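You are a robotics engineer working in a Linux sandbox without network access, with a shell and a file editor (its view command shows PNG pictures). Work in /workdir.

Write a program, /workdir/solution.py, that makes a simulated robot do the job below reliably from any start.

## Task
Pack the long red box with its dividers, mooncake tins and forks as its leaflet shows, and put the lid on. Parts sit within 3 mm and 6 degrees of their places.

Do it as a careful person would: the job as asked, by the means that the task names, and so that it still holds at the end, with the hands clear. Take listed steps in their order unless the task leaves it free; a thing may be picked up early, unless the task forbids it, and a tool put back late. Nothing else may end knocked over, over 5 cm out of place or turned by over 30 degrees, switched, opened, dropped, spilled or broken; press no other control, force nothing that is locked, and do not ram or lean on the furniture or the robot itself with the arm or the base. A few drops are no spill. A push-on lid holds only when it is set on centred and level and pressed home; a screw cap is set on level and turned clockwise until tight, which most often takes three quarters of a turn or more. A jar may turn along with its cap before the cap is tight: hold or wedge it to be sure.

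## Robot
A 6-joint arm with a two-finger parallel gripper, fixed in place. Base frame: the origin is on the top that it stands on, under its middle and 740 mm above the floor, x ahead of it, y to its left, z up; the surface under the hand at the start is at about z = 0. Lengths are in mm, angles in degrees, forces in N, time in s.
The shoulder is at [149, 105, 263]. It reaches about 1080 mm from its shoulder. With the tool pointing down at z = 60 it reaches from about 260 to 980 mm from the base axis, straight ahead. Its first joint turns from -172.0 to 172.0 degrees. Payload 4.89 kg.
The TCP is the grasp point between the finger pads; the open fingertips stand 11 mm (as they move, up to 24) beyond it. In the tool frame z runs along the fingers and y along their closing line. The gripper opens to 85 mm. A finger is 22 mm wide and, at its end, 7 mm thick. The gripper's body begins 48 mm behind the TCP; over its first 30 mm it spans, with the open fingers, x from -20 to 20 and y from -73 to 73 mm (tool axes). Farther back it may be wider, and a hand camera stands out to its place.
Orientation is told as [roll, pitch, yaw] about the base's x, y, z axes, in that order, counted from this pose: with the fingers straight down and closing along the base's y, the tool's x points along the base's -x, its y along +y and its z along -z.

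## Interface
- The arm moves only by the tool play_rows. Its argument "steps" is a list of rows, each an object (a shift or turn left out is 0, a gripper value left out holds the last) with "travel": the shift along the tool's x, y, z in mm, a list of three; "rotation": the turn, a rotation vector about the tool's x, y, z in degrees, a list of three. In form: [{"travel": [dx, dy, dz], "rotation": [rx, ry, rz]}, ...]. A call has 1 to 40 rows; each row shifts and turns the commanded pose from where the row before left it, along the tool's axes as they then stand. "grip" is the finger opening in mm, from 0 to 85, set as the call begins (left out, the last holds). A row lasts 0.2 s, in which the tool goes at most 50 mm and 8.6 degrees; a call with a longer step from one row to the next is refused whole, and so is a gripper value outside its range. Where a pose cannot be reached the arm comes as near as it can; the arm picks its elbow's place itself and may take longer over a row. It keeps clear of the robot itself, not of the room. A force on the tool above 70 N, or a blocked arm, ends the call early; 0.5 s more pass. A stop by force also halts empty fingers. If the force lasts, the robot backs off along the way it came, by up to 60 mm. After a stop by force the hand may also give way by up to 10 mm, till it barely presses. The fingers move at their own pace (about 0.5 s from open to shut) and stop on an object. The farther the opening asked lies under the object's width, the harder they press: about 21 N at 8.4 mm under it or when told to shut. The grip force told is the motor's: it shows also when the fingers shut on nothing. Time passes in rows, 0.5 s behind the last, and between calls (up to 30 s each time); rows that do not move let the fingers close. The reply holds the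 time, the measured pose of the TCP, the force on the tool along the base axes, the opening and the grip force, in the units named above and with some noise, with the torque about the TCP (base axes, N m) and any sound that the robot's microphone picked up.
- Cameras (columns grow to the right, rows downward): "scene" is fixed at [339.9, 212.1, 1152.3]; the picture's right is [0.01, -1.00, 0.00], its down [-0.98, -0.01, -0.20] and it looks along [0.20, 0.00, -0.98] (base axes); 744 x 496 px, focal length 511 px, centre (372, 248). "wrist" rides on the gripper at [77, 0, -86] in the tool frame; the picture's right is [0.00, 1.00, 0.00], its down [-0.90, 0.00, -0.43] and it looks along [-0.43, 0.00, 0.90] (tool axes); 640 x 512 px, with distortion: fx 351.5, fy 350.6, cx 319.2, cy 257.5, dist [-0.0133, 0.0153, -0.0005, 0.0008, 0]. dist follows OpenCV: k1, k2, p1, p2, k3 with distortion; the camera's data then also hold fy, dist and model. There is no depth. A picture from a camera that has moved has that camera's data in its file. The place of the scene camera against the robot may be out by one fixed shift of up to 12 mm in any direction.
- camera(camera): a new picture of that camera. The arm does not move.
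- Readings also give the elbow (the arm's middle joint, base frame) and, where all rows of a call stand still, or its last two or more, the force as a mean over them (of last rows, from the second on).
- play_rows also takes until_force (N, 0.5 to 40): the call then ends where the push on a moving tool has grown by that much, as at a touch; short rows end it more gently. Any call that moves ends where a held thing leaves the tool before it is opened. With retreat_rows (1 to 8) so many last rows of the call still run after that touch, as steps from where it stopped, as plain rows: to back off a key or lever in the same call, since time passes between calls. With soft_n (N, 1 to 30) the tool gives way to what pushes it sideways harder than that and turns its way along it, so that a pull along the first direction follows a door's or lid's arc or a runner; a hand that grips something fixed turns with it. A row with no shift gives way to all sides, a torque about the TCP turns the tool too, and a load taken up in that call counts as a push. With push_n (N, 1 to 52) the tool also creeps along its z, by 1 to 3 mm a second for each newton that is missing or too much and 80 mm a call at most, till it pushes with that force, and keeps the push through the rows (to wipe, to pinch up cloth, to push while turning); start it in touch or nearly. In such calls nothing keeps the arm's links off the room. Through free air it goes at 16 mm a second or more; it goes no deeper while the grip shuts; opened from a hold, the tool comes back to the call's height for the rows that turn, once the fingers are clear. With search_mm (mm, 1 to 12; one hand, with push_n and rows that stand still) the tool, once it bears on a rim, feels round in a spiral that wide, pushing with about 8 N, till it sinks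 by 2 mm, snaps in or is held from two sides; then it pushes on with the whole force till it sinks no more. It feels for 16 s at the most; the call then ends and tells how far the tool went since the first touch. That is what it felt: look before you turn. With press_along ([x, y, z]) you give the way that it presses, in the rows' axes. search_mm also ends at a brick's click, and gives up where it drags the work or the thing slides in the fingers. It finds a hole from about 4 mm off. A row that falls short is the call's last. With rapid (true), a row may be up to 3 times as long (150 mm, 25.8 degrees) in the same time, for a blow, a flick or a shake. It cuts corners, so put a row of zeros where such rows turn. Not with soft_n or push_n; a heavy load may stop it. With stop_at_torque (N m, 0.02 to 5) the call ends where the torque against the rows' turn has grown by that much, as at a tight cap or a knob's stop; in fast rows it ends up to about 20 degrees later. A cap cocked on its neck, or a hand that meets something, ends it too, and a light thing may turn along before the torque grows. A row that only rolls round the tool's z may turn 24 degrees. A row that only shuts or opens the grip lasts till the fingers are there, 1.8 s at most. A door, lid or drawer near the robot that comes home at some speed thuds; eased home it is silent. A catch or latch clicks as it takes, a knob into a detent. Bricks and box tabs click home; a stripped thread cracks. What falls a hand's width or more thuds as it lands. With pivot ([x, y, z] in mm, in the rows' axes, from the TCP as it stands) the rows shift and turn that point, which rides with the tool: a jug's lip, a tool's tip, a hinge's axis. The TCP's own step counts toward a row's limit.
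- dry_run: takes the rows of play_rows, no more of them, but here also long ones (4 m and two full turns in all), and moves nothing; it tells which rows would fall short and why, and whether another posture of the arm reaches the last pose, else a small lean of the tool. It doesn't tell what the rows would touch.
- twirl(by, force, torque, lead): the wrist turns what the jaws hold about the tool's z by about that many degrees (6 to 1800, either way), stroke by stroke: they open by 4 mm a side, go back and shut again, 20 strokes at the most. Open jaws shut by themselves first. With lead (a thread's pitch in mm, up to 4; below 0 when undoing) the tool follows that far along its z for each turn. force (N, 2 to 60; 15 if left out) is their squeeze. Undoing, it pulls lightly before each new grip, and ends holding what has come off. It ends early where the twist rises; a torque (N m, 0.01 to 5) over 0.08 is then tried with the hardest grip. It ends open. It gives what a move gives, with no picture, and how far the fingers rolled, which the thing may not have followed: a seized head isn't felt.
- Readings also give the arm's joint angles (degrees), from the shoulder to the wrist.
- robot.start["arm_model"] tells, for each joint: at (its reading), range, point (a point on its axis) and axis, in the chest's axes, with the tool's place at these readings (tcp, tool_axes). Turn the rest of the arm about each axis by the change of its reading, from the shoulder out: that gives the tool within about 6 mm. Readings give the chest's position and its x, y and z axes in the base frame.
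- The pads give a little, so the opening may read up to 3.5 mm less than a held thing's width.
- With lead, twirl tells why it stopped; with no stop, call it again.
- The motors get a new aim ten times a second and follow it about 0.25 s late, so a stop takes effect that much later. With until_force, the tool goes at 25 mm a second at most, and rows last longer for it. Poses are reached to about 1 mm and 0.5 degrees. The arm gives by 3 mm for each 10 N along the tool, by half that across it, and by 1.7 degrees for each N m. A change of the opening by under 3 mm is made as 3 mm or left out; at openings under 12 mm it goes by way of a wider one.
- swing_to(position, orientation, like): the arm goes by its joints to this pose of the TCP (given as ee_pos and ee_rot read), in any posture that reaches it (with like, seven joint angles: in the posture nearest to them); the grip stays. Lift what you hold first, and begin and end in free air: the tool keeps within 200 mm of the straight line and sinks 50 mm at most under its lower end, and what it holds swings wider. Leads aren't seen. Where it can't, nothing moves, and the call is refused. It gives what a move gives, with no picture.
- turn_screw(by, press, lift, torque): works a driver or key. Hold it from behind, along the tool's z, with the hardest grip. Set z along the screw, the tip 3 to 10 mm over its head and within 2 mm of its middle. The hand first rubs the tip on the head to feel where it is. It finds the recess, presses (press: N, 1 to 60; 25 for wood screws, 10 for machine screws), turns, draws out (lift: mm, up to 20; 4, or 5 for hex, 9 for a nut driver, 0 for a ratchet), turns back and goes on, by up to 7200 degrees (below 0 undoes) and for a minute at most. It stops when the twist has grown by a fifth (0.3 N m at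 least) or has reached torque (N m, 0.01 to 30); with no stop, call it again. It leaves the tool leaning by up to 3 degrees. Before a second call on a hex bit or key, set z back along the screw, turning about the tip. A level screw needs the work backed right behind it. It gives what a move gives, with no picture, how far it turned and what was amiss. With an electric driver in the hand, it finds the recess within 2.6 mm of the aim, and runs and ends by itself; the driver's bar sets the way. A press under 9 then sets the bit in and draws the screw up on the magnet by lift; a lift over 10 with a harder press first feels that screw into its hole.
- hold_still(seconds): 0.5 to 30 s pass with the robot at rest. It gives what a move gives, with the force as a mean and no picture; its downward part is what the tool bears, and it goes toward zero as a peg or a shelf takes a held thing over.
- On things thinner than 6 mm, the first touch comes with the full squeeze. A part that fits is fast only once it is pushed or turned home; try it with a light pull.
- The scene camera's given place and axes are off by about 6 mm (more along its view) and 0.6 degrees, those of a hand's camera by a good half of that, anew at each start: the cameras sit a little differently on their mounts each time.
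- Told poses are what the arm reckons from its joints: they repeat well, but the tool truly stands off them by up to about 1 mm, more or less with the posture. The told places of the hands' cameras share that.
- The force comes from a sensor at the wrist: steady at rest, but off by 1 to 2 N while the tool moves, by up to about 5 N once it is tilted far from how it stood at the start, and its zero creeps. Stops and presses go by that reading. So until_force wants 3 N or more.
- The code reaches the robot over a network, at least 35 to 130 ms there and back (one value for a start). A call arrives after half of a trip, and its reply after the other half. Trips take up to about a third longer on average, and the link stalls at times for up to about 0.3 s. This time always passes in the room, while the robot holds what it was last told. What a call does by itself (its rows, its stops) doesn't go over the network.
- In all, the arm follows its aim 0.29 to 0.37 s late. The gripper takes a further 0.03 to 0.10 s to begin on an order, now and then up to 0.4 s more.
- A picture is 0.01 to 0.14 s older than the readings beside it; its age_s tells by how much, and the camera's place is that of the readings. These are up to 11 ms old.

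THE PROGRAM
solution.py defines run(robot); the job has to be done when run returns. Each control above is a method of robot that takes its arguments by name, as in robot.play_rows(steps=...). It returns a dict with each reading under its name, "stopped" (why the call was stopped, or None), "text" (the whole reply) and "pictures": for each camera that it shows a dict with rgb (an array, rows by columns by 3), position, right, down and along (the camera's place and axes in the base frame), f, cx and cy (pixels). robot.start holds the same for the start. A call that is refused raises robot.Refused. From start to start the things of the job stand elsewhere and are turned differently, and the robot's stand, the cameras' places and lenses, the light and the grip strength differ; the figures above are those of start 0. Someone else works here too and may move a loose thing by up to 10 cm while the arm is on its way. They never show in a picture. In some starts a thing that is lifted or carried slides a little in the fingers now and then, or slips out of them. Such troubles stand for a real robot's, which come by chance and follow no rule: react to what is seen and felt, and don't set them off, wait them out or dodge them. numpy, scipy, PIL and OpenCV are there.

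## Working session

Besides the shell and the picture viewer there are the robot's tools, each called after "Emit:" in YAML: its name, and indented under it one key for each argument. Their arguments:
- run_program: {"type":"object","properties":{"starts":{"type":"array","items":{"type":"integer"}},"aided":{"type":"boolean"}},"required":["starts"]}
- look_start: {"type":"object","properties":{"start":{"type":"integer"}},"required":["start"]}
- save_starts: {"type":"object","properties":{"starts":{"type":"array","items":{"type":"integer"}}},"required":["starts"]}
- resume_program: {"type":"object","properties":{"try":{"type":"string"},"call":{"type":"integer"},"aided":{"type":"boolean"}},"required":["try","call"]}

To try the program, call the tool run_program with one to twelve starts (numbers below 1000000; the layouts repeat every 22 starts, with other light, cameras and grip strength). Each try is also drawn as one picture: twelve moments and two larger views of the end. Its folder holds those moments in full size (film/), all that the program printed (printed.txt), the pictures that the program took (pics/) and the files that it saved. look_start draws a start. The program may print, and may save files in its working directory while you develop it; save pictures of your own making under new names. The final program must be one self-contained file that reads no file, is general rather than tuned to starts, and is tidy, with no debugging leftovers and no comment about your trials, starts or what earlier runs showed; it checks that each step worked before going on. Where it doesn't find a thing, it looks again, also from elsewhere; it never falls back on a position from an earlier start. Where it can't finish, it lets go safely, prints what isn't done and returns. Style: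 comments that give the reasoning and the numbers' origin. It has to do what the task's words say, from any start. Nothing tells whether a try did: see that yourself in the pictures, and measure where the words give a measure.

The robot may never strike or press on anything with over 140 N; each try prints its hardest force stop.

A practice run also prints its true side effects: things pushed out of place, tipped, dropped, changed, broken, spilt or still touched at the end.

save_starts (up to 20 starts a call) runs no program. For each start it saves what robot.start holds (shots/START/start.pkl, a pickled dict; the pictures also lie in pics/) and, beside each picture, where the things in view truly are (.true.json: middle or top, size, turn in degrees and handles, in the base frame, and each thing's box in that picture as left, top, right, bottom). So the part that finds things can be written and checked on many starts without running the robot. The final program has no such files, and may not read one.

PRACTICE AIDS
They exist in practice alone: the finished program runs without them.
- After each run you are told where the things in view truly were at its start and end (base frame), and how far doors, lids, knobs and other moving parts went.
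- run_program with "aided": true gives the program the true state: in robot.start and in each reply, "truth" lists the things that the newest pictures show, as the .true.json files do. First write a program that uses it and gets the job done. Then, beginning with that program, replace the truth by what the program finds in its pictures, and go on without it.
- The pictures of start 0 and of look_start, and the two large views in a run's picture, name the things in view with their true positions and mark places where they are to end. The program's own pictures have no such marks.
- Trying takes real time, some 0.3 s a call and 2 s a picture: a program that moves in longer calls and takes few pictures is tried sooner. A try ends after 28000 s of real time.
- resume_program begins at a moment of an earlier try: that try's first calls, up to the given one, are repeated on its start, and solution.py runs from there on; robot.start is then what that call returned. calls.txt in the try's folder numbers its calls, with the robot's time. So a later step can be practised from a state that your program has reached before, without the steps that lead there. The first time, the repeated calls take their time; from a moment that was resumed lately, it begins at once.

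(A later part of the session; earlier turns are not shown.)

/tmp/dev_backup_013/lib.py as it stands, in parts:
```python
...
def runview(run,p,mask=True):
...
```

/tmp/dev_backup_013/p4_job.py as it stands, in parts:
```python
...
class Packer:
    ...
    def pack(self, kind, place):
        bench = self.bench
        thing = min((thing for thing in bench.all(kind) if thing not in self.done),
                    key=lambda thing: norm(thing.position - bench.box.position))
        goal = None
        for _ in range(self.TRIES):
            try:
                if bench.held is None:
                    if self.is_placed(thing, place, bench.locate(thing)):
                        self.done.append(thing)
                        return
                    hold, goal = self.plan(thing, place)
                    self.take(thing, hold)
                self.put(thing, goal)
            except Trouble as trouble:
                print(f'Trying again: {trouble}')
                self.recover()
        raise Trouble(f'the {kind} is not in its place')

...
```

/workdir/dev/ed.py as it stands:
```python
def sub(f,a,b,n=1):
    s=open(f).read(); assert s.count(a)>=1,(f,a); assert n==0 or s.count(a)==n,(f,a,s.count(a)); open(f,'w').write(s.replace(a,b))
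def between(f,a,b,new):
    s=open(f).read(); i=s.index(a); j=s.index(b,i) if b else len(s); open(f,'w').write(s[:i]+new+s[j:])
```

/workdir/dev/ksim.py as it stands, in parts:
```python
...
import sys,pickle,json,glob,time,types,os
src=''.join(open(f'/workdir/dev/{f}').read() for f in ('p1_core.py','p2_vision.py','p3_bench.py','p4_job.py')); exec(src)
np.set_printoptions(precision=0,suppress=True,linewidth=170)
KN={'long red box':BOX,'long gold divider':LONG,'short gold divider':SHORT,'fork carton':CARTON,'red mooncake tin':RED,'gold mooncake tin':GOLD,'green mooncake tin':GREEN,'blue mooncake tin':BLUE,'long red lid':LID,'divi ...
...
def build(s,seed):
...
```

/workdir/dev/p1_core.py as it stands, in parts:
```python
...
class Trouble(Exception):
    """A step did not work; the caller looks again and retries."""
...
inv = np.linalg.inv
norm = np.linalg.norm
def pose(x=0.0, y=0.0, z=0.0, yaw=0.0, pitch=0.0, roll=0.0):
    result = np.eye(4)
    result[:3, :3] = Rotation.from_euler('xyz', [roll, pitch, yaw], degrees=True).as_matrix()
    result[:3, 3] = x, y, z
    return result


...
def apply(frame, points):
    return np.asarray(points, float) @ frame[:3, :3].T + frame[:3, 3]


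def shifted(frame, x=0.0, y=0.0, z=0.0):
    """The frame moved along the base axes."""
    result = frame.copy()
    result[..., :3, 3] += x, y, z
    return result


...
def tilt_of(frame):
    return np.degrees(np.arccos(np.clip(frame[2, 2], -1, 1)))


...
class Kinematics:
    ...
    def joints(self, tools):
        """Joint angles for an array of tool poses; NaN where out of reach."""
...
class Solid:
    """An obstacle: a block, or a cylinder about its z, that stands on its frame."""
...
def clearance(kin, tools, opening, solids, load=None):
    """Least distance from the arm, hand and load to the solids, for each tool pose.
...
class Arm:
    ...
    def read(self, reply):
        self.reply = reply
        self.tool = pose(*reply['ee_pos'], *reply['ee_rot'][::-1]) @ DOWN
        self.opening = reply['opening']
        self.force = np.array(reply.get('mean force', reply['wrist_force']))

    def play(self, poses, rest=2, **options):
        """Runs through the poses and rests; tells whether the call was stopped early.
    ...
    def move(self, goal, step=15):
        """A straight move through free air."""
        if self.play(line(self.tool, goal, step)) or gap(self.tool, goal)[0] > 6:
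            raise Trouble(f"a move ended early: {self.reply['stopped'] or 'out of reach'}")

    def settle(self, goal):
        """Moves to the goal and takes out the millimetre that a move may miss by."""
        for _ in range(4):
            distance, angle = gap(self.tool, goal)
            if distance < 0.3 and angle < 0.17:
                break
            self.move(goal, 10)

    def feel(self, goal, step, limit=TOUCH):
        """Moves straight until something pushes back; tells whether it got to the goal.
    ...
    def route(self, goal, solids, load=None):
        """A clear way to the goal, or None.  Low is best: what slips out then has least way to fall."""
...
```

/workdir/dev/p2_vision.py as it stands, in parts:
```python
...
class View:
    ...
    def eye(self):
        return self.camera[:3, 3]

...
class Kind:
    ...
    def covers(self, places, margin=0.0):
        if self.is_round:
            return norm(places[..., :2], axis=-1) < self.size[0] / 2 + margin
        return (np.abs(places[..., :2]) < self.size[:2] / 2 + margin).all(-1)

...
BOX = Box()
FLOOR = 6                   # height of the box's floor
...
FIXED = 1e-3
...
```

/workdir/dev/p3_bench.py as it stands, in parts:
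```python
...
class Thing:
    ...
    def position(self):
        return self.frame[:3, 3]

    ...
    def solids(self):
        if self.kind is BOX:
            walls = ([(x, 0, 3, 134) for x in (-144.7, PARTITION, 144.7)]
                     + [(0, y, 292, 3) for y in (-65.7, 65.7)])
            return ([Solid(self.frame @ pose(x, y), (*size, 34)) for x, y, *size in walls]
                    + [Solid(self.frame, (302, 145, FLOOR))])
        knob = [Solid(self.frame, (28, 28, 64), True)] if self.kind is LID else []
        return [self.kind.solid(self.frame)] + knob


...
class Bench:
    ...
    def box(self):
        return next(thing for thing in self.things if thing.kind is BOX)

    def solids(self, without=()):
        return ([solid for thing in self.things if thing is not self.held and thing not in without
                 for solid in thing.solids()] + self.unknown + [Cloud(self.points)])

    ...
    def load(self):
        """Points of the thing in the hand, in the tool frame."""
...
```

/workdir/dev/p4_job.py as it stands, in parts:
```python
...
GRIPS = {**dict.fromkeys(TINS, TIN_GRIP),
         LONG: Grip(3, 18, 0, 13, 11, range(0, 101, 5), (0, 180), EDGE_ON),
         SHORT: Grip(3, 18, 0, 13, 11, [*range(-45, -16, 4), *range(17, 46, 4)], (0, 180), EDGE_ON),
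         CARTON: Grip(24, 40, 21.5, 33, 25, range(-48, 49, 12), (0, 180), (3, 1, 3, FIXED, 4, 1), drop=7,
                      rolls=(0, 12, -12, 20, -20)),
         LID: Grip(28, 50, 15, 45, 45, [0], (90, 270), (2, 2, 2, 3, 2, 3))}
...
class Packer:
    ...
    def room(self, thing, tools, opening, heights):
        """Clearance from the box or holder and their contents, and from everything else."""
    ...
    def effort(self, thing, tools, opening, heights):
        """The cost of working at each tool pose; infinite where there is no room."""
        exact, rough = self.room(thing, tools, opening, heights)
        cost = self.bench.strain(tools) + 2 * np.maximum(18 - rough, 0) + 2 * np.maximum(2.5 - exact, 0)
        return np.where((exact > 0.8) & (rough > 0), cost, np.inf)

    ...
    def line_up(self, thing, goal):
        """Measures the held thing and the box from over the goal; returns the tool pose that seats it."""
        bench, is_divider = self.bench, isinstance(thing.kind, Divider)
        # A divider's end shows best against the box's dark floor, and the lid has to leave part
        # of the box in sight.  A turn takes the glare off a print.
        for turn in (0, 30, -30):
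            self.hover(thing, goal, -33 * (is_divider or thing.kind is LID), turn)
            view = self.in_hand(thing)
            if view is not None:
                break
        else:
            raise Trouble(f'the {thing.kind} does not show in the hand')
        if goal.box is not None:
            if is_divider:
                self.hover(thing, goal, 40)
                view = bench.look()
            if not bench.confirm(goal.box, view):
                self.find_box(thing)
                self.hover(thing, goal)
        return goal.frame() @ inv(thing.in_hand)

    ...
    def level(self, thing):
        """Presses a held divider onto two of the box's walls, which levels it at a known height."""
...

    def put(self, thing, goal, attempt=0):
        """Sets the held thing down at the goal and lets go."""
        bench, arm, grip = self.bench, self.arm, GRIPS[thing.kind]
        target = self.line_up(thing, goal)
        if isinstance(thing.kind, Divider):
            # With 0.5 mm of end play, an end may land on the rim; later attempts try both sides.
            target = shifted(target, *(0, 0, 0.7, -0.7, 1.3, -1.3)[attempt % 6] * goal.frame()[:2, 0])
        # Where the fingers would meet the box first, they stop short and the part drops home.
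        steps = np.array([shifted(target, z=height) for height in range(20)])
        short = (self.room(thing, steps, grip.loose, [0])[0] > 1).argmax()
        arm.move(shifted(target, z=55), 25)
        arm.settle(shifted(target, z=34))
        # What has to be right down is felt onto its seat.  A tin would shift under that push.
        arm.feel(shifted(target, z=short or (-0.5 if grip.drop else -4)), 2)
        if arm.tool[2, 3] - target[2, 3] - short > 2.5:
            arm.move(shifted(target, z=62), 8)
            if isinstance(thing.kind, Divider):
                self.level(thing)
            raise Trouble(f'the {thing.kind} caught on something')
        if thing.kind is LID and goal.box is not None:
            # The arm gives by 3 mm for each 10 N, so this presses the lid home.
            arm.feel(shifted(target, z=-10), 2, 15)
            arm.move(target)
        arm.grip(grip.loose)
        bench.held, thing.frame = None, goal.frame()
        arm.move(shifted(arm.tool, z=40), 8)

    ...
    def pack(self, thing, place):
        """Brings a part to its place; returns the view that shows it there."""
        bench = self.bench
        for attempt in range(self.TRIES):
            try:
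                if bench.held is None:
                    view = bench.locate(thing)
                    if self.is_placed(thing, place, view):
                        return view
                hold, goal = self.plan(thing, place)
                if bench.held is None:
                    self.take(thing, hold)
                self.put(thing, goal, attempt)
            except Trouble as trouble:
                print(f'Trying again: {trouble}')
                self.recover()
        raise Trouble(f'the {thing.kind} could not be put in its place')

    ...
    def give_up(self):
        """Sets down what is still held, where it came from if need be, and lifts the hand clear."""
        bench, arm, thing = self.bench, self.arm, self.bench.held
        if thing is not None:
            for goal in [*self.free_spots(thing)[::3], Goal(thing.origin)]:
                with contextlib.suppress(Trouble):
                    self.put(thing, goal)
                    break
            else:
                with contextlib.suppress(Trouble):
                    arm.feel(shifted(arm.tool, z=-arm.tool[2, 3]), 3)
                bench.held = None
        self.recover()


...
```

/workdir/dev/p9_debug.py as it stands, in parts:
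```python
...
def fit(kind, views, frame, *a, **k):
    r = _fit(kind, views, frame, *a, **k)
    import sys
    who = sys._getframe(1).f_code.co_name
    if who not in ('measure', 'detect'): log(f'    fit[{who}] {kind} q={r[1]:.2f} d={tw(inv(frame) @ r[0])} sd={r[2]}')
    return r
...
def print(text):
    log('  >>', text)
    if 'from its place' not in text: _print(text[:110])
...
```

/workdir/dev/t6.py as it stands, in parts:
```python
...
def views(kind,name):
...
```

View /tmp/m.png

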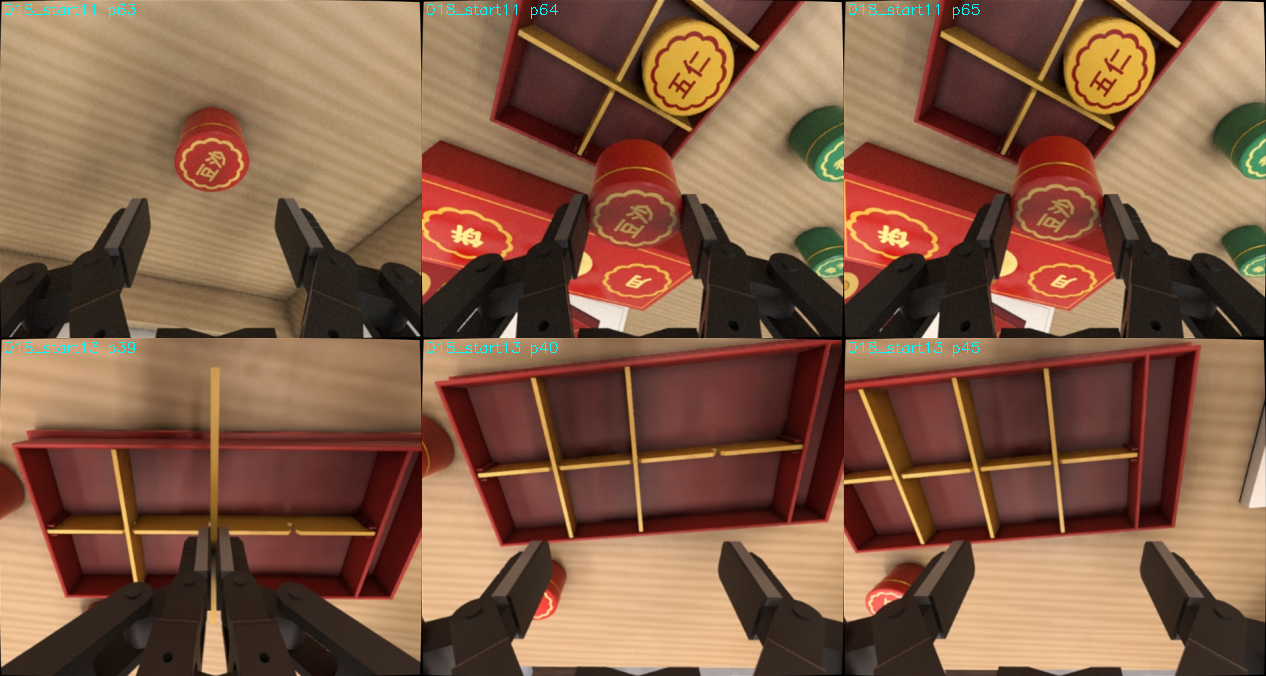

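```bash
cd /workdir/dev && cat p2_vision.py | head -400 | cut -c1-140
```

```text
# --------------------------------------------------------------------------
# Pictures
# --------------------------------------------------------------------------

# The table's wood, which is the background of every thing.
WOOD = np.float32([190, 158, 115])


def twist(step):
    """The pose for a small shift (mm) and turn (rotation vector, degrees)."""
    result = pose(*step[:3])
    result[:3, :3] = Rotation.from_rotvec(step[3:], degrees=True).as_matrix()
    return result


def blur(image, sigma):
    return cv2.GaussianBlur(image, (0, 0), sigma)


def hues(rgb):
    """Shares of red and blue, which shadows hardly change, and a little of the brightness."""
    total = rgb.sum(-1) + 30
    return np.stack([(rgb[..., 0] + 10) / total, 2 * (rgb[..., 2] + 10) / total,
                     0.12 * np.log(total)], -1)


def is_blocked(eye, points, low, high):
    """Which lines of sight through the points cross a block, and which do so before the point."""
    with np.errstate(divide='ignore', invalid='ignore'):
        a, b = (low - eye) / (points - eye), (high - eye) / (points - eye)
    enter, leave = np.minimum(a, b).max(-1), np.maximum(a, b).min(-1)
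    return enter < leave, (enter < leave) & (enter < 1) & (leave > 0)


class View:
    """A picture without lens distortion.  Its fourth channel is 1 where the room is seen."""

    def __init__(self, picture, mount=np.eye(4)):
        self.told = pose(*picture['position'])
        axes = np.column_stack([picture['right'], picture['down'], picture['along']])
        self.told[:3, :3] = Rotation.from_matrix(axes).as_matrix()
        self.camera = self.told @ mount
        self.focal = picture['f']
        self.lens = np.array([[self.focal, 0, picture['cx']],
                              [0, picture.get('fy', self.focal), picture['cy']], [0, 0, 1]])
        rgb = picture['rgb'].astype(np.float32)
        maps = cv2.initUndistortRectifyMap(self.lens, np.array(picture.get('dist', [0.0] * 5)), None,
                                           self.lens, rgb.shape[1::-1], cv2.CV_32FC1)
        self.image = cv2.remap(np.dstack([rgb, np.ones_like(rgb[..., 0])]), *maps, cv2.INTER_CUBIC)
        np.clip(self.image, 0, 255, out=self.image)

    @property
    def eye(self):
        return self.camera[:3, 3]

    def pixels(self, points):
        local = apply(inv(self.camera), points) @ self.lens.T
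        return (local[..., :2] / np.maximum(local[..., 2:], 1)).astype(np.float32)

    def pixel_size(self, points):
        return norm(points - self.eye, axis=-1) / self.focal

    def hide(self, points, margin=3):
        """Masks what a convex thing covers."""
        mask = np.zeros(self.image.shape[:2], np.uint8)
        hull = cv2.convexHull(np.round(self.pixels(points)).astype(np.int32))
        cv2.fillConvexPoly(mask, hull, 1)
        cv2.polylines(mask, [hull], True, 1, 2 * margin)
        self.image[..., 3] *= 1 - mask

    def hide_hand(self, tool, opening):
        """Masks the fingers and the palm; their outlines are traced in wrist pictures."""
        half, tip = opening / 2, fingertip(opening)
        pad = [(11, half, tip), (11, half + 7, tip), (11, half, tip - 38), (11, half + 14, tip - 22),
               (11, half + 20, tip - 42)]
        links = [(19, half + 2, tip - 42), (19, half + 34, tip - 42), (19, 5, -66), (19, 75, -80)]
        for side in (-1, 1):
            for outline in (pad, links):
                self.hide(apply(tool, [(x * face, y * side, z)
                                       for x, y, z in outline for face in (-1, 1)]))
        self.hide(apply(tool, list(itertools.product((-30, 32), (-40, 40), (-64, -80)))))

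    def at(self, points):
        """Colours at a table of points, and whether they are seen."""
        values = cv2.remap(self.image, self.pixels(points), None, cv2.INTER_LINEAR)
        return values[..., :3], values[..., 3] > 0.95

    def plan(self, frame, count, step):
        """The frame's xy plane as seen from above: (2 * count + 1) samples each way."""
        finer = int(np.clip(np.ceil(step / self.pixel_size(frame[:3, 3])), 1, 4))
        size = 2 * np.array(count) + 1
        first = -np.array(count) * step - step * (1 - 1 / finer) / 2
        grid = [[step / finer, 0, first[0]], [0, step / finer, first[1]], [0, 0, 1]]
        warp = self.lens @ (inv(self.camera) @ frame)[:3, [0, 1, 3]] @ grid
        values = cv2.warpPerspective(self.image, warp, tuple(size * finer),
                                     flags=cv2.INTER_LINEAR | cv2.WARP_INVERSE_MAP)
        values = cv2.resize(values, tuple(size), interpolation=cv2.INTER_AREA)
        return values[..., :3], values[..., 3] > 0.95


# --------------------------------------------------------------------------
# What the things look like.  All sizes are measured in rectified close-ups.
# --------------------------------------------------------------------------

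def strokes(text, x=0.0):
    """Polylines from 'x,y x,y ...; x,y ...', moved along x."""
    return [np.array([pair.split(',') for pair in part.split()], float) + [x, 0]
            for part in text.split(';')]


def scallops(radius, x=0.0):
    """The mooncake outline of twelve arcs; radius is that of their tips."""
    angle = np.radians(np.arange(0, 360.1, 2.5))
    length = radius * (0.9 + 0.1 * np.abs(np.cos(6 * angle)))
    return np.column_stack([x + length * np.cos(angle), length * np.sin(angle)])


def rectangle(x, y):
    return np.array([(x, y), (-x, y), (-x, -y), (x, -y), (x, y)], float)


def relief(image, seen, fine, coarse):
    """Local contrast alone, so that glare and shadow drop out; the widths are in samples."""
    mask = np.float32(seen)

    def mean(values, width):
        return blur(values * mask, width) / np.maximum(blur(mask, width), 1e-3)

    band = mean(image, fine) - mean(image, coarse)
    # Less than 2 % of the ink's contrast is noise.
    return mask * band / np.sqrt(mean(band ** 2, 2 * coarse) + 0.02 ** 2)


class Pattern:
    """A template for searching a level plane; features turns a plan view into its like."""

    def __init__(self, template, features, level, step):
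        self.template, self.features, self.level, self.step = template, features, level, step

    def spot(self, view, frame, radius, yaws, most=1):
        """The likeliest places round the frame, as (likeness, frame), the best first."""
        shape = self.template.shape[1::-1]
        corner = np.array(shape) // 2
        count = int(radius / self.step + norm(corner))
        plan = self.features(*view.plan(frame @ pose(z=self.level), (count, count), self.step))
        hits = []
        for yaw in yaws:
            turned = cv2.warpAffine(plan, cv2.getRotationMatrix2D((count, count), yaw, 1),
                                    plan.shape[:2], borderMode=cv2.BORDER_REPLICATE)
            # Likeness is 1 for the same pattern at the same contrast, so faint ones don't count.
            spread = (cv2.blur(turned ** 2, shape) - cv2.blur(turned, shape) ** 2
                      + self.template.var((0, 1)))[corner[1]:-corner[1], corner[0]:-corner[0]]
            likeness = (cv2.matchTemplate(turned, self.template, cv2.TM_CCOEFF)
                        * 2 / (np.atleast_3d(spread).sum(2) * np.prod(shape)))
            x, y = np.meshgrid(*[np.arange(c - count, count - c + 1) * self.step for c in corner])
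            likeness[np.hypot(x, y) > radius] = -1
            for _ in range(most):
                _, best, _, (column, row) = cv2.minMaxLoc(likeness)
                cv2.circle(likeness, (column, row), int(corner[1]), -1, -1)
                hits.append((best, frame @ pose(yaw=yaw) @ pose(x[row, column], y[row, column])))
        kept = []
        for hit in sorted(hits, key=lambda hit: -hit[0]):
            if len(kept) < most and not any(
                    (np.abs(inv(other) @ hit[1])[:2, 3] < corner * self.step).all() for _, other in kept):
                kept.append(hit)
        return kept


class Kind:
    """A kind of thing: its size and colour, and how it is searched for."""

    is_round = False

    def __init__(self, name, size, colour):
        self.name, self.size, self.colour = name, np.array(size, float), np.float32(colour)

    def __str__(self):
        return self.name

    def places(self, step, margin):
        """A grid in the thing's xy plane, out to a margin round it."""
        count = np.ceil((self.size[:2] / 2 + margin) / step)
        return np.dstack(np.meshgrid(*[np.arange(-n, n + 1) * step for n in count]))

    def covers(self, places, margin=0.0):
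        if self.is_round:
            return norm(places[..., :2], axis=-1) < self.size[0] / 2 + margin
        return (np.abs(places[..., :2]) < self.size[:2] / 2 + margin).all(-1)

    def spot(self, view, centre, radius, most):
        """Candidates within a radius of the centre and on its level, as (likeness, frame)."""
        return self.pattern.spot(view, pose(*centre), radius, self.yaws, most)

    def corners(self):
        if self.is_round:
            angle = np.radians(np.arange(0, 360, 30))
            outline = np.column_stack([np.cos(angle), np.sin(angle)]) * self.size[:2] / 2
        else:
            outline = rectangle(*self.size[:2] / 2)[:4]
        return np.array([(x, y, z) for x, y in outline for z in (0, self.size[2])])

    def solid(self, frame):
        return Solid(frame, self.size, self.is_round)


class Printed(Kind):
    """A thing that is measured by the print on its top."""

    GOOD = 0.65             # correlation with the print; other things stay under 0.55
    yaws = range(0, 360, 6)
    turns = [turn + nudge for turn in (0, 180) for nudge in range(-9, 10, 3)]

    def __init__(self, name, size, colour, ink, lines, detail, bare=0):
        """lines holds (width, polylines); detail is the step at which the print is sampled;
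        bare is the radius of a middle part that is left out."""
        super().__init__(name, size, colour)
        self.contrast, self.lines, self.detail = np.float32(ink) - self.colour, lines, detail
        places = self.places(detail, 0)
        self.print = self.inked(places)
        self.face = self.covers(places, -1.2) & (norm(places, axis=-1) >= bare)
        self.points = np.dstack([places, np.full(self.face.shape, self.size[2])])
        places = self.places(2.5 * detail, -2)
        self.pattern = Pattern(relief(self.inked(places), self.covers(places), 1.2, 3),
                               lambda rgb, seen: relief(self.inkiness(rgb), seen, 0.8, 3),
                               self.size[2], 2.5 * detail)

    def inked(self, places):
        """How much ink each place bears; drawn eight times as fine, for true line widths."""
        step = (places[0, 1, 0] - places[0, 0, 0]) / 8
        canvas = np.zeros(np.array(places.shape[:2]) * 8, np.uint8)
        for width, polylines in self.lines:
            curves = [np.int32(np.round((curve - places[0, 0]) / step + 3.5)) for curve in polylines]
            cv2.polylines(canvas, curves, False, 1, max(1, round(width / step) - 1))
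        return cv2.resize(np.float32(canvas), places.shape[1::-1], interpolation=cv2.INTER_AREA)

    def inkiness(self, rgb):
        return rgb @ self.contrast / (self.contrast @ self.contrast)

    def evidence(self, view, frame, reach, screens=()):
        """Compares the picture with the print, both blurred to match the reach (pixels)."""
        top = frame @ pose(z=self.size[2])
        rgb, seen = view.plan(top, np.array(self.face.shape[::-1]) // 2, self.detail)
        seen &= self.face
        if seen.sum() < 0.15 * self.face.sum():
            return NO_EVIDENCE
        pixel = view.pixel_size(top[:3, 3]) / self.detail
        sigma = max(0.4 * reach * pixel, 0.7)
        found = relief(self.inkiness(rgb), seen, sigma, sigma + 5)
        wanted = relief(blur(self.print, pixel), seen, sigma, sigma + 5)
        seen = cv2.erode(np.uint8(seen), None) > 0
        slope = np.dstack(np.gradient((found + wanted) / 2, self.detail)[::-1])[seen]
        points, found, wanted = self.points[seen], found[seen], wanted[seen]
        # A point that rises moves across the plan view, away from the camera.
        ray = points - apply(inv(frame), view.eye)
        normals = np.column_stack([slope, -(slope * ray[:, :2]).sum(1) / ray[:, 2]])
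        quality = found @ wanted / (norm(found) * norm(wanted) + 1e-6)
        # Blurred neighbours tell the same, so they share their weight.
        return points, normals / sigma, (wanted - found) / sigma, quality

    def measure(self, view, frame, radius=12):
        """The frame of a level thing near the guess, and the quality of the match."""
        frame = self.pattern.spot(view, frame, radius, self.turns)[0][1]
        return fit(self, [view], frame, reaches=(4, 3, 2, 2))[:2]


class Tin(Printed):
    GOOD = 0.8              # a tin gives 0.85 to 0.99, the ring of another kind up to 0.7
    is_round = True
    yaws = 0, 45, 90, 135
    turns = range(0, 360, 10)

    def __init__(self, name, colour, ink, lettering):
        super().__init__(f'{name} tin', (51, 51, 42), colour, ink,
                         [(2.1, [scallops(21.1)]), (1.6, strokes(lettering))], 0.5)

    def has_hue(self, view, frame):
        """Whether the ground inside the ring has about this tin's hue, which glare leaves as it is."""
        ground = np.pad(scallops(16.5), ((0, 0), (0, 1)), constant_values=self.size[2])
        tint = np.median(view.at(apply(frame, [ground]))[0][0], 0)
        return tint.std() > 3 and np.corrcoef(tint, self.colour)[0, 1] > 0.5

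    def spot(self, view, centre, radius, most):
        return [(likeness, frame) for likeness, frame in super().spot(view, centre, radius, 12)
                if likeness > 0.25 and self.has_hue(view, frame)][:most]

    def measure(self, view, frame, radius=12):
        """The ring fits every 30 degrees and every kind of tin, so the lettering decides."""
        frame = super().measure(view, frame, radius)[0]
        rivals = [(tin, frame @ pose(yaw=turn))
                  for tin in TINS if tin.has_hue(view, frame) for turn in range(0, 360, 30)]
        tin, frame = max(rivals, key=lambda rival: rival[0].evidence(view, rival[1], 1)[3],
                         default=(None, frame))
        return fit(self, [view], frame, reaches=(2, 2))[:2] if tin is self else (frame, 0.0)


class Carton(Printed):
    """Wood grain passes for dark print, so the carton's print is told by its redness."""

    GOOD = 0.76             # the carton gives 0.83 or more, the grain up to 0.65

    def __init__(self, lettering):
        super().__init__('fork carton', (122, 24, 38), (235, 220, 185), (170, 60, 50),
                         [(0.8, [rectangle(58.4, 9.5)]), (1.6, strokes(lettering))], 0.5)
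        # Scaled down, faint patterns sink into what counts as noise.
        self.pattern.features = lambda rgb, seen: relief(0.3 * self.inkiness(rgb), seen, 0.8, 3)

    def inkiness(self, rgb):
        redness = np.float32([1, -1.1, 0])
        return rgb @ redness / (self.contrast @ redness)


class Plain(Kind):
    """A thing that is measured by the outline of its blocks."""

    GOOD = 0.55             # share of the outline that is found within a pixel

    def __init__(self, name, size, colour, channel, blocks=None):
        """channel weighs red, green and blue so that the thing outshines what is round it;
        blocks holds the lowest and the highest corner of each."""
        super().__init__(name, size, colour)
        self.channel = np.float32(channel)
        self.blocks = np.array(blocks or [self.corners()[[4, 1]]], float)
        edges = []
        for number, (low, high) in enumerate(self.blocks):
            for axis, first, second in itertools.product(range(3), (-1, 1), (-1, 1)):
                along, a, b = np.roll(np.eye(3), -axis, 0) * [[1], [first], [second]]
                half = (high - low) / 2
                # Each sample is averaged along its edge and stays off the corners.
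                span = min(1.5, half[axis] / 5)
                last = half[axis] - 3 * span
                for s in np.linspace(-last, last, max(5, int(last / 2))):
                    edges.append([(low + high) / 2 + half * (a + b) + s * along,
                                  along * span, a, b, [number] * 3])
        self.points, self.along, self.side_a, self.side_b, owner = np.array(edges).transpose(1, 0, 2)
        self.owner = owner[:, 0]

    def evidence(self, view, frame, reach, screens=()):
        """Looks for the outline within the reach (pixels); screens are solids that may hide it."""
        eye = apply(inv(frame), view.eye)
        ray = self.points - eye
        keep = (ray * self.side_a).sum(1) * (ray * self.side_b).sum(1) < 0
        for number, (low, high) in enumerate(self.blocks):
            keep &= (self.owner == number) | ~is_blocked(eye, self.points, low - 0.7, high + 0.7)[0]
        for solid in screens:
            keep &= ~solid.hides(view.eye, apply(frame, self.points))
        if not keep.any():
            return NO_EVIDENCE
        points, along, ray = self.points[keep], self.along[keep], ray[keep]
        normals = np.cross(along, ray)
        outward = np.sign((normals * (self.side_a + self.side_b)[keep]).sum(1))
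        normals *= (outward / norm(normals, axis=1))[:, None]
        pixel = (norm(ray, axis=1) / view.focal)[:, None]
        offsets = np.arange(-reach - 2.5, reach + 2.6, 0.25)
        across = points[:, None] + (normals * pixel)[:, None] * offsets[:, None]
        samples = [view.at(apply(frame, across + k * along[:, None])) for k in (-1, -0.5, 0, 0.5, 1)]
        profile = np.mean([rgb @ self.channel for rgb, _ in samples], 0)
        seen = np.all([visible for _, visible in samples], 0)
        fall = -4 * gaussian_filter1d(profile, 3, order=1)
        fall[~minimum_filter1d(seen, 21) | (np.abs(offsets) > reach)] = 0
        # Of two edges the nearer counts for more.
        peak = (fall * (1 - 0.5 * (offsets / reach) ** 2)).argmax(1)
        rows = np.arange(len(peak))
        for _ in range(3):
            peak = np.clip(peak, 1, len(offsets) - 2)
            peak += np.argmax([fall[rows, peak + k] for k in (-1, 0, 1)], 0) - 1
        peak = np.clip(peak, 1, len(offsets) - 2)
        a, b, c = (fall[rows, peak + k] for k in (-1, 0, 1))
        offset = offsets[peak] + np.clip((a - c) / (a - 2 * b + c - 1e-6) / 8, -0.25, 0.25)
        # Wood grain and noise make slopes of up to 4 grey levels a pixel, less in a shadow.
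        light = samples[2][0].mean((1, 2))
        good = (b > np.clip(light / 20, 1.5, 5)) & (a > 0) & (c > 0)
        found, shown = good & (np.abs(offset) < 1), seen[:, len(offsets) // 2]
        quality = found.sum() / max(shown.sum(), 20)
        # The long sides also match a thing that has slid along them; its ends don't.
        ends = minimum_filter1d(seen, 21)[:, len(offsets) // 2] & (np.abs(normals[:, 0]) > 0.6)
        if ends.sum() > 2:
            quality = min(quality, found[ends].mean() + 0.25)
        return points[good], (normals / pixel)[good], offset[good], quality

    def measure(self, view, frame):
        """The frame of a level thing near the guess, and the quality of the match."""
        frame, quality, error = fit(self, [view], frame)
        # Edges that all run one way leave the place open.
        return frame, quality if error[:2].max() < 0.6 else 0.0


class Box(Plain):
    yaws = range(0, 180, 6)

    def __init__(self):
        # In this channel the rim is as bright as the inner walls, so only its outer edge shows.
        super().__init__('box', (302, 145, 34), (115, 45, 45), (0.4, -1, 0.3),
                         [[(-151, -72.3, 0), (151, 72.3, 12)], [(-146.1, -67.1, 12), (146.1, 67.1, 34)]])
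        inside = self.covers(self.places(5, 12))
        self.pattern = Pattern(hues(np.where(inside[..., None], self.colour, WOOD)),
                               lambda rgb, seen: hues(np.where(seen[..., None], rgb, WOOD)), 22, 5)
        self.filled = Pattern(np.float32(inside), self.unlike_wood, 22, 5)
```

```bash
cd /workdir/dev && cat p2_vision.py | tail -n +401 | cut -c1-140; cat an2.py
```

```text
    @staticmethod
    def unlike_wood(rgb, seen):
        """The light shifts the wood's hue by up to 0.03; the box's lies 0.13 off."""
        unlike = (norm((hues(rgb) - hues(WOOD))[..., :2], axis=2) - 0.03) / 0.05
        return np.float32(np.where(seen, unlike.clip(0, 1), 0.5))

    def spot(self, view, centre, radius, most):
        """An empty box is known by its colour, a filled one only by its shape, which counts for less."""
        shapes = self.filled.spot(view, pose(*centre), radius, self.yaws, most)
        return super().spot(view, centre, radius, most) + [(0.5 * like, frame) for like, frame in shapes]


def gold_lines(kind, lines, level, step):
    """A pattern of dividers; lines holds the middle (x, y) and the length of each."""
    places = kind.places(step, 14)
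    drawn = np.float32(sum((np.abs(places - (x, y)) < (length / 2, 3)).all(-1) for x, y, length in lines))
    return Pattern(relief(drawn, np.ones_like(drawn), 1.2, 4),
                   lambda rgb, seen: relief((rgb[..., 1] - rgb[..., 2]) / 400, seen, 0.8, 4), level, step)


class Divider(Plain):
    yaws = range(0, 180, 2)

    def __init__(self, name, length):
        super().__init__(name, (length, 3, 26), (200, 155, 60), (0, 1, -1))
        self.pattern = gold_lines(self, [(0, 0, length)], 20, 2)


class Holder(Plain):
    """The tray that the dividers stand in; it is known by them."""

    GOOD = 0.62
    yaws = range(0, 360, 3)

    def __init__(self, slots):
        self.slots = [(kind, pose(x, y, 5)) for kind, x, y in slots]
        super().__init__('divider holder', (300, 112, 13), (195, 185, 168), LONG.channel,
                         [apply(slot, kind.blocks[0]).clip((-np.inf, -np.inf, 13)) for kind, slot in self.slots])
        self.pattern = gold_lines(self, [(x, y, kind.size[0]) for kind, x, y in slots], 23, 4)


# Points on a thing, a direction for each, how far it has to move that way, and the match's quality.
NO_EVIDENCE = np.zeros((0, 3)), np.zeros((0, 3)), np.zeros(0), 0.0

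PALE_GOLD = (245, 215, 115)
RED = Tin('red', (200, 35, 30), PALE_GOLD,
          '-11.9,5.4 -1.9,5.4; -10.3,2.6 -3.5,2.6 -3.5,-1.2 -10.3,-1.2 -10.3,2.6; -9.1,-2.2 -8.3,-5.2;'
          '-4.5,-2.2 -5.7,-5.2; -12.5,-6 -1.5,-6; 1.9,5.4 3.7,4; 1.3,1.6 3.1,0.2; 1.5,-6 3.9,-2.2;'
          '8.3,6 8.3,-1.4; 6.1,3.6 4.9,-0.4; 10.5,3.8 12.3,0.2; 11.9,-0.4 9.3,-4.2 4.9,-6.6')
GOLD = Tin('gold', (215, 160, 50), (130, 30, 15),
           '-11.4,5.5 -2,5.5; -7.2,5.5 -8.8,-5.9; -10.8,0.3 -3.6,0.3 -3.6,-5.9; -12.2,-5.9 -1,-5.9;'
           '4.8,6.3 1.4,0.7; 3.2,2.9 3.2,-6.5; 6.6,3.1 11.8,3.1; 5.6,-4.3 12.8,-4.3')
GREEN = Tin('green', (45, 120, 70), PALE_GOLD,
            '-2.1,6.1 -10.3,4.9; -12.1,3.1 -1.5,3.1; -6.9,5.3 -6.9,-0.7; -12.3,-0.9 -6.9,3.1 -1.3,-0.9;'
            '-9.7,-1.5 -3.9,-1.5 -3.9,-6.7 -9.7,-6.7 -9.7,-1.5; -9.7,-4.1 -3.9,-4.1; 6.9,6.3 6.9,-6.5;'
            '1.5,0.3 12.5,0.3; 3.1,4.7 4.9,2.3; 10.9,4.7 8.9,2.3; 1.7,-5.1 6.9,0 12.3,-5.1')
BLUE = Tin('blue', (40, 75, 140), PALE_GOLD,
           '-11.3,4 -3.9,4; -7.3,6.4 -7.3,1.6; -12.5,1.4 -1.5,1.4; -2.7,5.8 -6.9,1 -12.5,-2.8;'
           '-8.3,-0.6 -8.3,-5.8 -2.3,-6 -2.1,-4.4; -3.5,-1.2 -8.3,-3.2; 1.3,3.4 12.3,3.4;'
           '1.9,-0.4 7.1,-0.4; 4.5,-0.4 4.5,-4.6; 1.3,-5.4 7.5,-3.8; 10.3,6 11.9,4.6;'
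           '7.9,6.2 8.7,-0.6 10.5,-4.6 12.1,-6.2 12.5,-4')
TINS = RED, GOLD, GREEN, BLUE

CARTON = Carton(
    '-32.8,2.3 -34.5,3.8 -38,3.8 -40,1.5 -40,-1.5 -38,-3.8 -34.5,-3.8 -32.8,-2.3;'
    '-31,-3.7 -27.7,3.7 -24.4,-3.7; -30,-1.4 -25.4,-1.4;'
    '-21.2,3.7 -21.2,-3.7; -16.2,3.7 -21,-1; -19,0.5 -15.7,-3.7;'
    '-7.1,3.6 -12.4,3.6 -12.4,-3.6 -6.9,-3.6; -12.4,0 -7.5,0;'
    '4.3,3.6 -0.8,3.6 -0.8,-3.7; -0.8,-0.3 4.1,-0.3;'
    '8.6,3.7 11.6,3.7 13.6,1.5 13.6,-1.5 11.6,-3.7 8.6,-3.7 6.6,-1.5 6.6,1.5 8.6,3.7;'
    '16.6,-3.7 16.6,3.6 21,3.6 22.2,1.5 21,-0.4 16.6,-0.4; 20.2,-0.4 22.3,-3.7;'
    '25.4,3.7 25.4,-3.7; 30.4,3.7 25.6,-1; 27.6,0.5 30.9,-3.7;'
    '39.8,2.4 38.5,3.8 35.5,3.8 34.4,2 35.5,0.6 39,-0.4 40.2,-2 39,-3.8 35.5,-3.8 34,-2.4')

LID = Printed('lid', (302, 145, 40), (200, 40, 35), PALE_GOLD, [
    (1.6, [rectangle(143.4, 64.5)]),
    (4.8, [scallops(41.6, -99.2), scallops(41.6, 99.2)]),
    (69.4, strokes('0,0 0,0')),
    (3.8, strokes('-10.8,-14.4 -6.6,-6.9 -6.3,12.9 8.1,12.9 8.1,-12.9 4.8,-13.8; -6.3,4.5 8.1,4.5;'
                  '-6.3,-3.9 8.1,-3.9', -99.2)
     + strokes('-7.5,14.7 -12.6,4.2; -9.6,8.7 -3,8.7 -5.1,4.5; -8.4,3.6 -8.4,-12 -3,-7.8;'
               '0.6,14.1 2.7,9; 10.5,14.1 8.1,9; -1.5,6.3 13.2,6.3; -2.7,-1.8 14.1,-1.8;'
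               '2.7,6.3 2.4,-6.9 -0.9,-14.4; 9.3,6.3 9.3,-14.1', 99.2))], 1.0, bare=28)

BOX = Box()
FLOOR = 6                   # height of the box's floor
PARTITION = 113             # x of the wall between the box's main bay and its fork bay
LONG, SHORT = Divider('long divider', 254), Divider('short divider', 128)
HOLDER = Holder([(LONG, 0, 42), (SHORT, -75, 7), (SHORT, 75, 7), (SHORT, 75, -28)])
# The levels at which things stand in the box and in the holder.
SEATS = {BOX: {**dict.fromkeys((*TINS, CARTON, LONG, SHORT), FLOOR), LID: 12},
         HOLDER: {**dict.fromkeys(TINS, 13), CARTON: 9, LONG: 5, SHORT: 5}}


# --------------------------------------------------------------------------
# Finding and measuring
# --------------------------------------------------------------------------

def levers(points, normals):
    """How far each point moves along its normal for a shift (mm) and turn (degrees)."""
    return np.hstack([normals, np.radians(np.cross(points, normals))])


def solve(rows, offsets, spread, drift, reach):
    """Least squares that lets outliers go, held near the first guess by its spread.

    Returns the step and its covariance.  Inliers lie within 0.4 pixels.
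    """
    stiffness = np.diag((0.4 / np.array(spread, float)) ** 2)
    weights = np.ones(len(offsets))
    for width in np.geomspace(reach, max(0.5, reach / 8), 5):
        system = rows.T @ (rows * weights[:, None]) + stiffness
        step = np.linalg.solve(system, rows.T @ (weights * offsets) - stiffness @ drift)
        weights = 1 / (1 + ((offsets - rows @ step) / width) ** 2) ** 2
    return step, 0.4 ** 2 * inv(system)


# Spreads of x, y, z, roll, pitch and yaw round a first guess.
FIXED = 1e-3
STANDING = 20, 20, FIXED, FIXED, FIXED, 10      # it stands on a known level
RESTING = 10, 10, 5, 5, 5, 10                   # it may also have caught on something


def fit(kind, views, frame, spread=STANDING, reaches=(12, 8, 5, 3, 2, 2), screens=(), pivot=None):
    """Moves the frame till the thing matches the views.

    Returns it with the quality of the match, and with the standard deviations
    that are left.  The spread is about the pivot, or about the thing's middle.
    """
    pivot = kind.size * [0, 0, 0.5] if pivot is None else np.array(pivot)
    drift = np.zeros(6)
    for reach in reaches:
        points, normals, offsets, quality = zip(*[kind.evidence(view, frame, reach, screens)
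                                                  for view in views])
        step, covariance = solve(levers(np.vstack(points) - pivot, np.vstack(normals)),
                                 np.concatenate(offsets), spread, drift, reach)
        frame = frame @ pose(*pivot) @ twist(step) @ pose(*-pivot)
        drift += step
    return frame, np.mean(quality), np.sqrt(np.diag(covariance))


def calibrate(views, box):
    """The wrist camera's true pose against the told one, and the box's frame.

    The box is seen from several sides, and only the right mounting makes the
    views agree.  The mounting is off by some 4 mm and 0.4 degrees.
    """
    mount, drift = np.eye(4), np.zeros(12)
    for reach in (14, 10, 6, 3, 2, 2):
        rows, offsets, quality = [], [], []
        for view in views:
            view.camera = view.told @ mount
            points, normals, offset, share = BOX.evidence(view, box, reach)
            seen = inv(view.camera) @ box
            rows.append(np.hstack([levers(points, normals),
                                   -levers(apply(seen, points), normals @ seen[:3, :3].T)]))
            offsets.append(offset)
            quality.append(share)
        step, _ = solve(np.vstack(rows), np.concatenate(offsets), STANDING + (4, 4, 4, 0.4, 0.4, 0.4),
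                        drift, reach)
        box, mount, drift = box @ twist(step[:6]), mount @ twist(step[6:]), drift + step
    for view in views:
        view.camera = view.told @ mount
    return mount, box, min(quality)


def partition_shown(view, box):
    """How clearly the light top edge of the fork bay's partition shows at the box's +x end."""
    x, y = np.meshgrid(PARTITION + np.array([-4, 0, 4]), np.arange(-55, 56, 5))
    rgb, seen = view.at(apply(box, np.dstack([x, y, np.full(x.shape, BOX.size[2])])))
    ridge = rgb[:, 1, 0] - rgb[:, ::2, 0].max(1)
    return np.median(np.where(seen.all(1), ridge, 0))


def stereo(views):
    """Points of the room that neighbouring views agree on, found by sweeping through depth."""
    def grain(view):
        light = np.log(view.image[..., :3].sum(2) + 40)
        # A hidden pixel gets a value that matches nothing.
        return np.where(cv2.erode(view.image[..., 3], np.ones((7, 7))) > 0.95,
                        blur(light, 0.8) - blur(light, 3), 9).astype(np.float32)

    first, own = views[0], grain(views[0])
    others = [(inv(view.camera) @ first.camera, grain(view)) for view in views[1:]]
    # Inverse depths from 1100 mm to 170 mm, one pixel of shift apart.
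    step = 1 / (first.focal * max(norm(seen[:3, 3]) for seen, _ in others))
    nearness = np.arange(1 / 1100, 1 / 170, step)
    costs = np.zeros((len(nearness), *own.shape), np.float32)
    for cost, near in zip(costs, nearness):
        for seen, other in others:
            warp = first.lens @ (seen[:3, :3] + np.outer(seen[:3, 3], [0, 0, near])) @ inv(first.lens)
            moved = cv2.warpPerspective(other, warp, own.shape[::-1], borderValue=9,
                                        flags=cv2.INTER_LINEAR | cv2.WARP_INVERSE_MAP)
            cost += cv2.blur(np.abs(moved - own), (7, 7)) / len(others)
    texture = cv2.blur(np.abs(own), (7, 7))
    row, column = np.nonzero((texture > 0.012) & (texture < 0.4) & (np.abs(own) > 0.7 * texture))
    costs, index = costs[:, row, column], np.arange(len(row))
    best = np.clip(costs.argmin(0), 1, len(nearness) - 2)
    a, b, c = (costs[best + k, index] for k in (-1, 0, 1))
    costs[np.abs(np.arange(len(nearness))[:, None] - best) < 3] = 9
    # A match counts if it is close, and far better than at any other depth.
    sure = (b < 0.5 * texture[row, column]) & (b < 0.55 * costs.min(0)) & (np.maximum(a, c) < 0.5)
    near = nearness[best] + step * np.clip((a - c) / (2 * (np.maximum(a, c) - b) + 1e-9), -1, 1)
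    rays = np.column_stack([column, row, np.ones(len(row))]) @ inv(first.lens).T
    return apply(first.camera, (rays / near[:, None])[sure])
import sys,pickle,numpy as np,re
from lib import KN,pose,inv,norm,wrap,yaw_of,apply,KIND,BOX,CARTON,HOLDER
np.set_printoptions(precision=0,suppress=True,linewidth=170)
for run in sys.argv[1:]:
    V=pickle.load(open(f'/workdir/runs/{run}/views.pkl','rb')); print('==',run)
    prev=None
    for p,v in enumerate(V,1):
        if not v.get('truth'): continue
        B=[f for n,f in v['things'] if n=='box']
        if not B or p<20: continue
        o=[]
        for t in v['truth']:
            if 'divider' in t['name'] and 'holder' not in t['name'] and t['centre'][2]<22:
                c=apply(inv(B[0]),t['centre'])
                if abs(c[0])<100 and abs(c[1])<10: o.append((t['name'][0],int(round(c[0]/63.5+.25)),t['tilt'],round(c[0],1)))
        o.sort(); key=[x[:3] for x in o]
        if o and key!=prev and len(o)>=len(prev or []): print(p,[(a,t,x) for a,_,t,x in o]); prev=key
```

```bash
cd /workdir/dev && cat > t1.py <<'E'
import ksim; from ksim import *
V=pickle.load(open('/workdir/runs/018_start5/views.pkl','rb')); v=V[34]
P=build(5,0); b=P.bench; KD={k.name:k for k in KN.values()}
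b.things=[Thing(KD[n],f) for n,f in v['things']]; i,h=v['held']; t=b.held=b.things[i]; t.in_hand=h
P.arm.tool=P.arm.robot.tool=shifted(v['tool'],z=0); P.arm.opening=3
pad = apply(inv(t.in_hand), (0, 0, 15))[0]
rests = [pose(-118, 39 * side, 34, 45 * side + turn) @ pose(-pad) for side in (-1, 1) for turn in (0, 180)]
tools = b.box.frame @ np.array(rests) @ inv(t.in_hand)
print(pad,P.effort(t,tools,3,(0,40)),P.room(t,tools,3,(0,40)))
for T in tools: print(T[:3,3],clearance(P.arm.kin,shifted(T,z=40)[None],3,b.solids(),b.load()),b.arm.route(shifted(T,z=40),b.solids(),b.load()) is not None)
E
python t1.py; cat > t2.py <<'E'
from lib import *
exec(open('/workdir/dev/p3_bench.py').read().replace('Solid(self.frame, (302, 145, FLOOR))','Solid(self.frame, (302, 145, FLOOR - 2))'))
for run,ps in (('018_start13',(30,35,40,45)),('018_start10',(range(24,50))),('018_start12',(range(24,50)))):
  for p in ps:
    v,s=runview(run,p)
    if s['held']: continue
    T=[Thing(k,f) for k,f in s['things']]; box=[t for t in T if t.kind is BOX][0]
    if norm(v.eye-box.position)>330 or norm(v.eye[:2]-box.position[:2])>160: continue
    o=[]
    for t in T:
        if isinstance(t.kind,Divider) and BOX.covers(apply(inv(box.frame),t.position)):
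            scr=[so for u in T if u is not t and norm(u.position-t.position)<300 for so in u.solids()]
            f,q,e=fit(t.kind,[v],t.frame,(0.5,3,FIXED,6,FIXED,2),(5,3,2,2),scr)
            tr=min((x for x in s['truth'] if 'divider' in x['name']),key=lambda x:norm(np.array(x['centre'])-t.position)+100*(x['name'][0]!=t.kind.name[0]))
            o.append(f"{t.kind.name[0]} q{q:.2f} lean {tilt_of(f):.1f}({e[3]:.1f}) true {tr['tilt']}")
    if o: print(run,p,o)
E
python t2.py
```

```text
16.82359110083763 [inf inf inf inf] [array([-inf, -inf, -inf, -inf]), array([-inf, -inf, -inf, -inf])]
[  43. -382.   69.] [-inf] False
[  42. -382.   69.] [-inf] False
[ 100. -329.   69.] [-inf] False
[ 100. -330.   69.] [-inf] False
018_start13 30 ['l q0.97 lean 0.6(0.1) true 0']
018_start13 35 ['l q0.98 lean 0.5(0.1) true 0', 's q1.00 lean 0.2(0.1) true 0']
018_start13 40 ['l q0.99 lean 0.4(0.1) true 0', 's q1.00 lean 4.8(0.2) true 5', 's q1.00 lean 0.9(0.1) true 0']
018_start13 45 ['l q0.99 lean 0.4(0.1) true 0', 's q1.00 lean 0.3(0.2) true 0', 's q1.00 lean 0.4(0.2) true 1', 's q1.00 lean 0.5(0.1) true 0']
018_start10 34 ['l q0.98 lean 0.2(0.1) true 0']
018_start10 39 ['l q0.98 lean 0.0(0.1) true 0', 's q1.00 lean 1.3(0.1) true 0']
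018_start10 44 ['l q0.98 lean 0.1(0.1) true 0', 's q1.00 lean 0.7(0.2) true 0', 's q1.00 lean 1.0(0.1) true 0']
018_start10 49 ['l q0.99 lean 0.1(0.1) true 0', 's q1.00 lean 0.7(0.2) true 0', 's q1.00 lean 0.6(0.2) true 0', 's q1.00 lean 1.0(0.1) true 0']
018_start12 30 ['l q0.98 lean 0.4(0.1) true 0']
018_start12 35 ['l q0.96 lean 0.2(0.1) true 0', 's q1.00 lean 0.7(0.1) true 0']
018_start12 40 ['l q0.99 lean 0.4(0.1) true 0', 's q1.00 lean 0.0(0.2) true 0', 's q1.00 lean 0.2(0.1) true 0']
018_start12 45 ['l q1.00 lean 0.3(0.1) true 0', 's q0.98 lean 0.1(0.2) true 0', 's q1.00 lean 0.3(0.2) true 0', 's q1.00 lean 0.4(0.1) true 0']
018_start12 49 ['l q0.98 lean 0.0(0.1) true 0', 's q1.00 lean 0.1(0.2) true 0', 's q1.00 lean 0.2(0.2) true 0', 's q1.00 lean 0.6(0.1) true 0']
```

```bash
cd /workdir/dev && python - <<'E'
from ed import *
sub('p3_bench.py',"""            return ([Solid(self.frame @ pose(x, y), (*size, 34)) for x, y, *size in walls]
                    + [Solid(self.frame, (302, 145, FLOOR))])""","""            # The floor is taken a little low, so that it doesn't hide the foot of what stands on it.
            return ([Solid(self.frame @ pose(x, y), (*size, 34)) for x, y, *size in walls]
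                    + [Solid(self.frame, (302, 145, FLOOR - 2))])""")
f='p4_job.py'
sub(f,"""            rests = [pose(-118, 39 * side, 34, 45 * side + turn) @ pose(-pad)
                     for side in (-1, 1) for turn in (0, 180)]""","""            rests = [pose(118 * end, 39 * side, 34, turn - 45 * end * side) @ pose(-pad)
                     for end in (-1, 1) for side in (-1, 1) for turn in (0, 180)]""")
sub(f,"""        else:
            raise Trouble(f'the {thing.kind} does not show in the hand')
""","""        else:
            if is_divider:
                self.level(thing)
            raise Trouble(f'the {thing.kind} does not show in the hand')
""")
between(f,"    def put(self, thing, goal, attempt=0):","        # What has to be right down",'''    def thread(self, thing, target):
        """Gets a divider's ends inside the box's walls; returns the tool pose that seats it from there.

        It has only 1 mm of end play.  So one end dips in first, 3 mm short of its wall, and
        slides up against that; the other end, 12 mm higher, is then sure to clear its own.
        """
        arm, length, rim = self.arm, thing.kind.size[0], BOX.size[2] - FLOOR
        # The end that is farther from the pads leads, as that one may have sagged.
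        side = -np.sign(apply(inv(thing.in_hand), (0, 0, 15))[0])
        end = pose(side * length / 2, 0, 5)

        def dipped(along, depth, rise):
            return (target @ thing.in_hand @ pose(side * along, 0, rim - depth) @ end
                    @ pose(pitch=side * np.degrees(rise / length)) @ inv(thing.in_hand @ end))

        steps = np.array([dipped(-3, -10, 12), dipped(-3, 5, 12), dipped(1, 5, 12), dipped(1, 5, 0)])
        if np.isnan(arm.kin.joints(steps)).any():
            return target
        arm.settle(steps[0])
        if arm.feel(steps[1], 2):
            arm.move(steps[2], 2)
            arm.move(steps[3], 4)
        return dipped(0.5, rim, 0)

    def put(self, thing, goal):
        """Sets the held thing down at the goal and lets go."""
        bench, arm, grip = self.bench, self.arm, GRIPS[thing.kind]
        target = self.line_up(thing, goal)
        # Where the fingers would meet the box first, they stop short and the part drops home.
        steps = np.array([shifted(target, z=height) for height in range(20)])
        short = (self.room(thing, steps, grip.loose, [0])[0] > 1).argmax()
        arm.move(shifted(target, z=55), 25)
        if isinstance(thing.kind, Divider) and goal.box is not None:
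            target = self.thread(thing, target)
        else:
            arm.settle(shifted(target, z=34))
''')
sub(f,"        for attempt in range(self.TRIES):","        for _ in range(self.TRIES):")
sub(f,"self.put(thing, goal, attempt)","self.put(thing, goal)")
E
grep -n "def thread" -A52 p4_job.py | sed -n '24,52p'; python - <<'E'
import sys; sys.path.insert(0,'/workdir/dev')
from lib import *
print(apply(pose(pitch=5),(100,0,0)))
E
```

```text
262-
263-    def put(self, thing, goal):
264-        """Sets the held thing down at the goal and lets go."""
265-        bench, arm, grip = self.bench, self.arm, GRIPS[thing.kind]
266-        target = self.line_up(thing, goal)
267-        # Where the fingers would meet the box first, they stop short and the part drops home.
268-        steps = np.array([shifted(target, z=height) for height in range(20)])
269-        short = (self.room(thing, steps, grip.loose, [0])[0] > 1).argmax()
270-        arm.move(shifted(target, z=55), 25)
271-        if isinstance(thing.kind, Divider) and goal.box is not None:
272-            target = self.thread(thing, target)
273-        else:
274-            arm.settle(shifted(target, z=34))
275-        # What has to be right down is felt onto its seat.  A tin would shift under that push.
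276-        arm.feel(shifted(target, z=short or (-0.5 if grip.drop else -4)), 2)
277-        if arm.tool[2, 3] - target[2, 3] - short > 2.5:
278-            arm.move(shifted(target, z=62), 8)
279-            if isinstance(thing.kind, Divider):
280-                self.level(thing)
281-            raise Trouble(f'the {thing.kind} caught on something')
282-        if thing.kind is LID and goal.box is not None:
283-            # The arm gives by 3 mm for each 10 N, so this presses the lid home.
284-            arm.feel(shifted(target, z=-10), 2, 15)
285-            arm.move(target)
286-        arm.grip(grip.loose)
287-        bench.held, thing.frame = None, goal.frame()
288-        arm.move(shifted(arm.tool, z=40), 8)
289-
290-    def recover(self):
[99.62  0.   -8.72]
```

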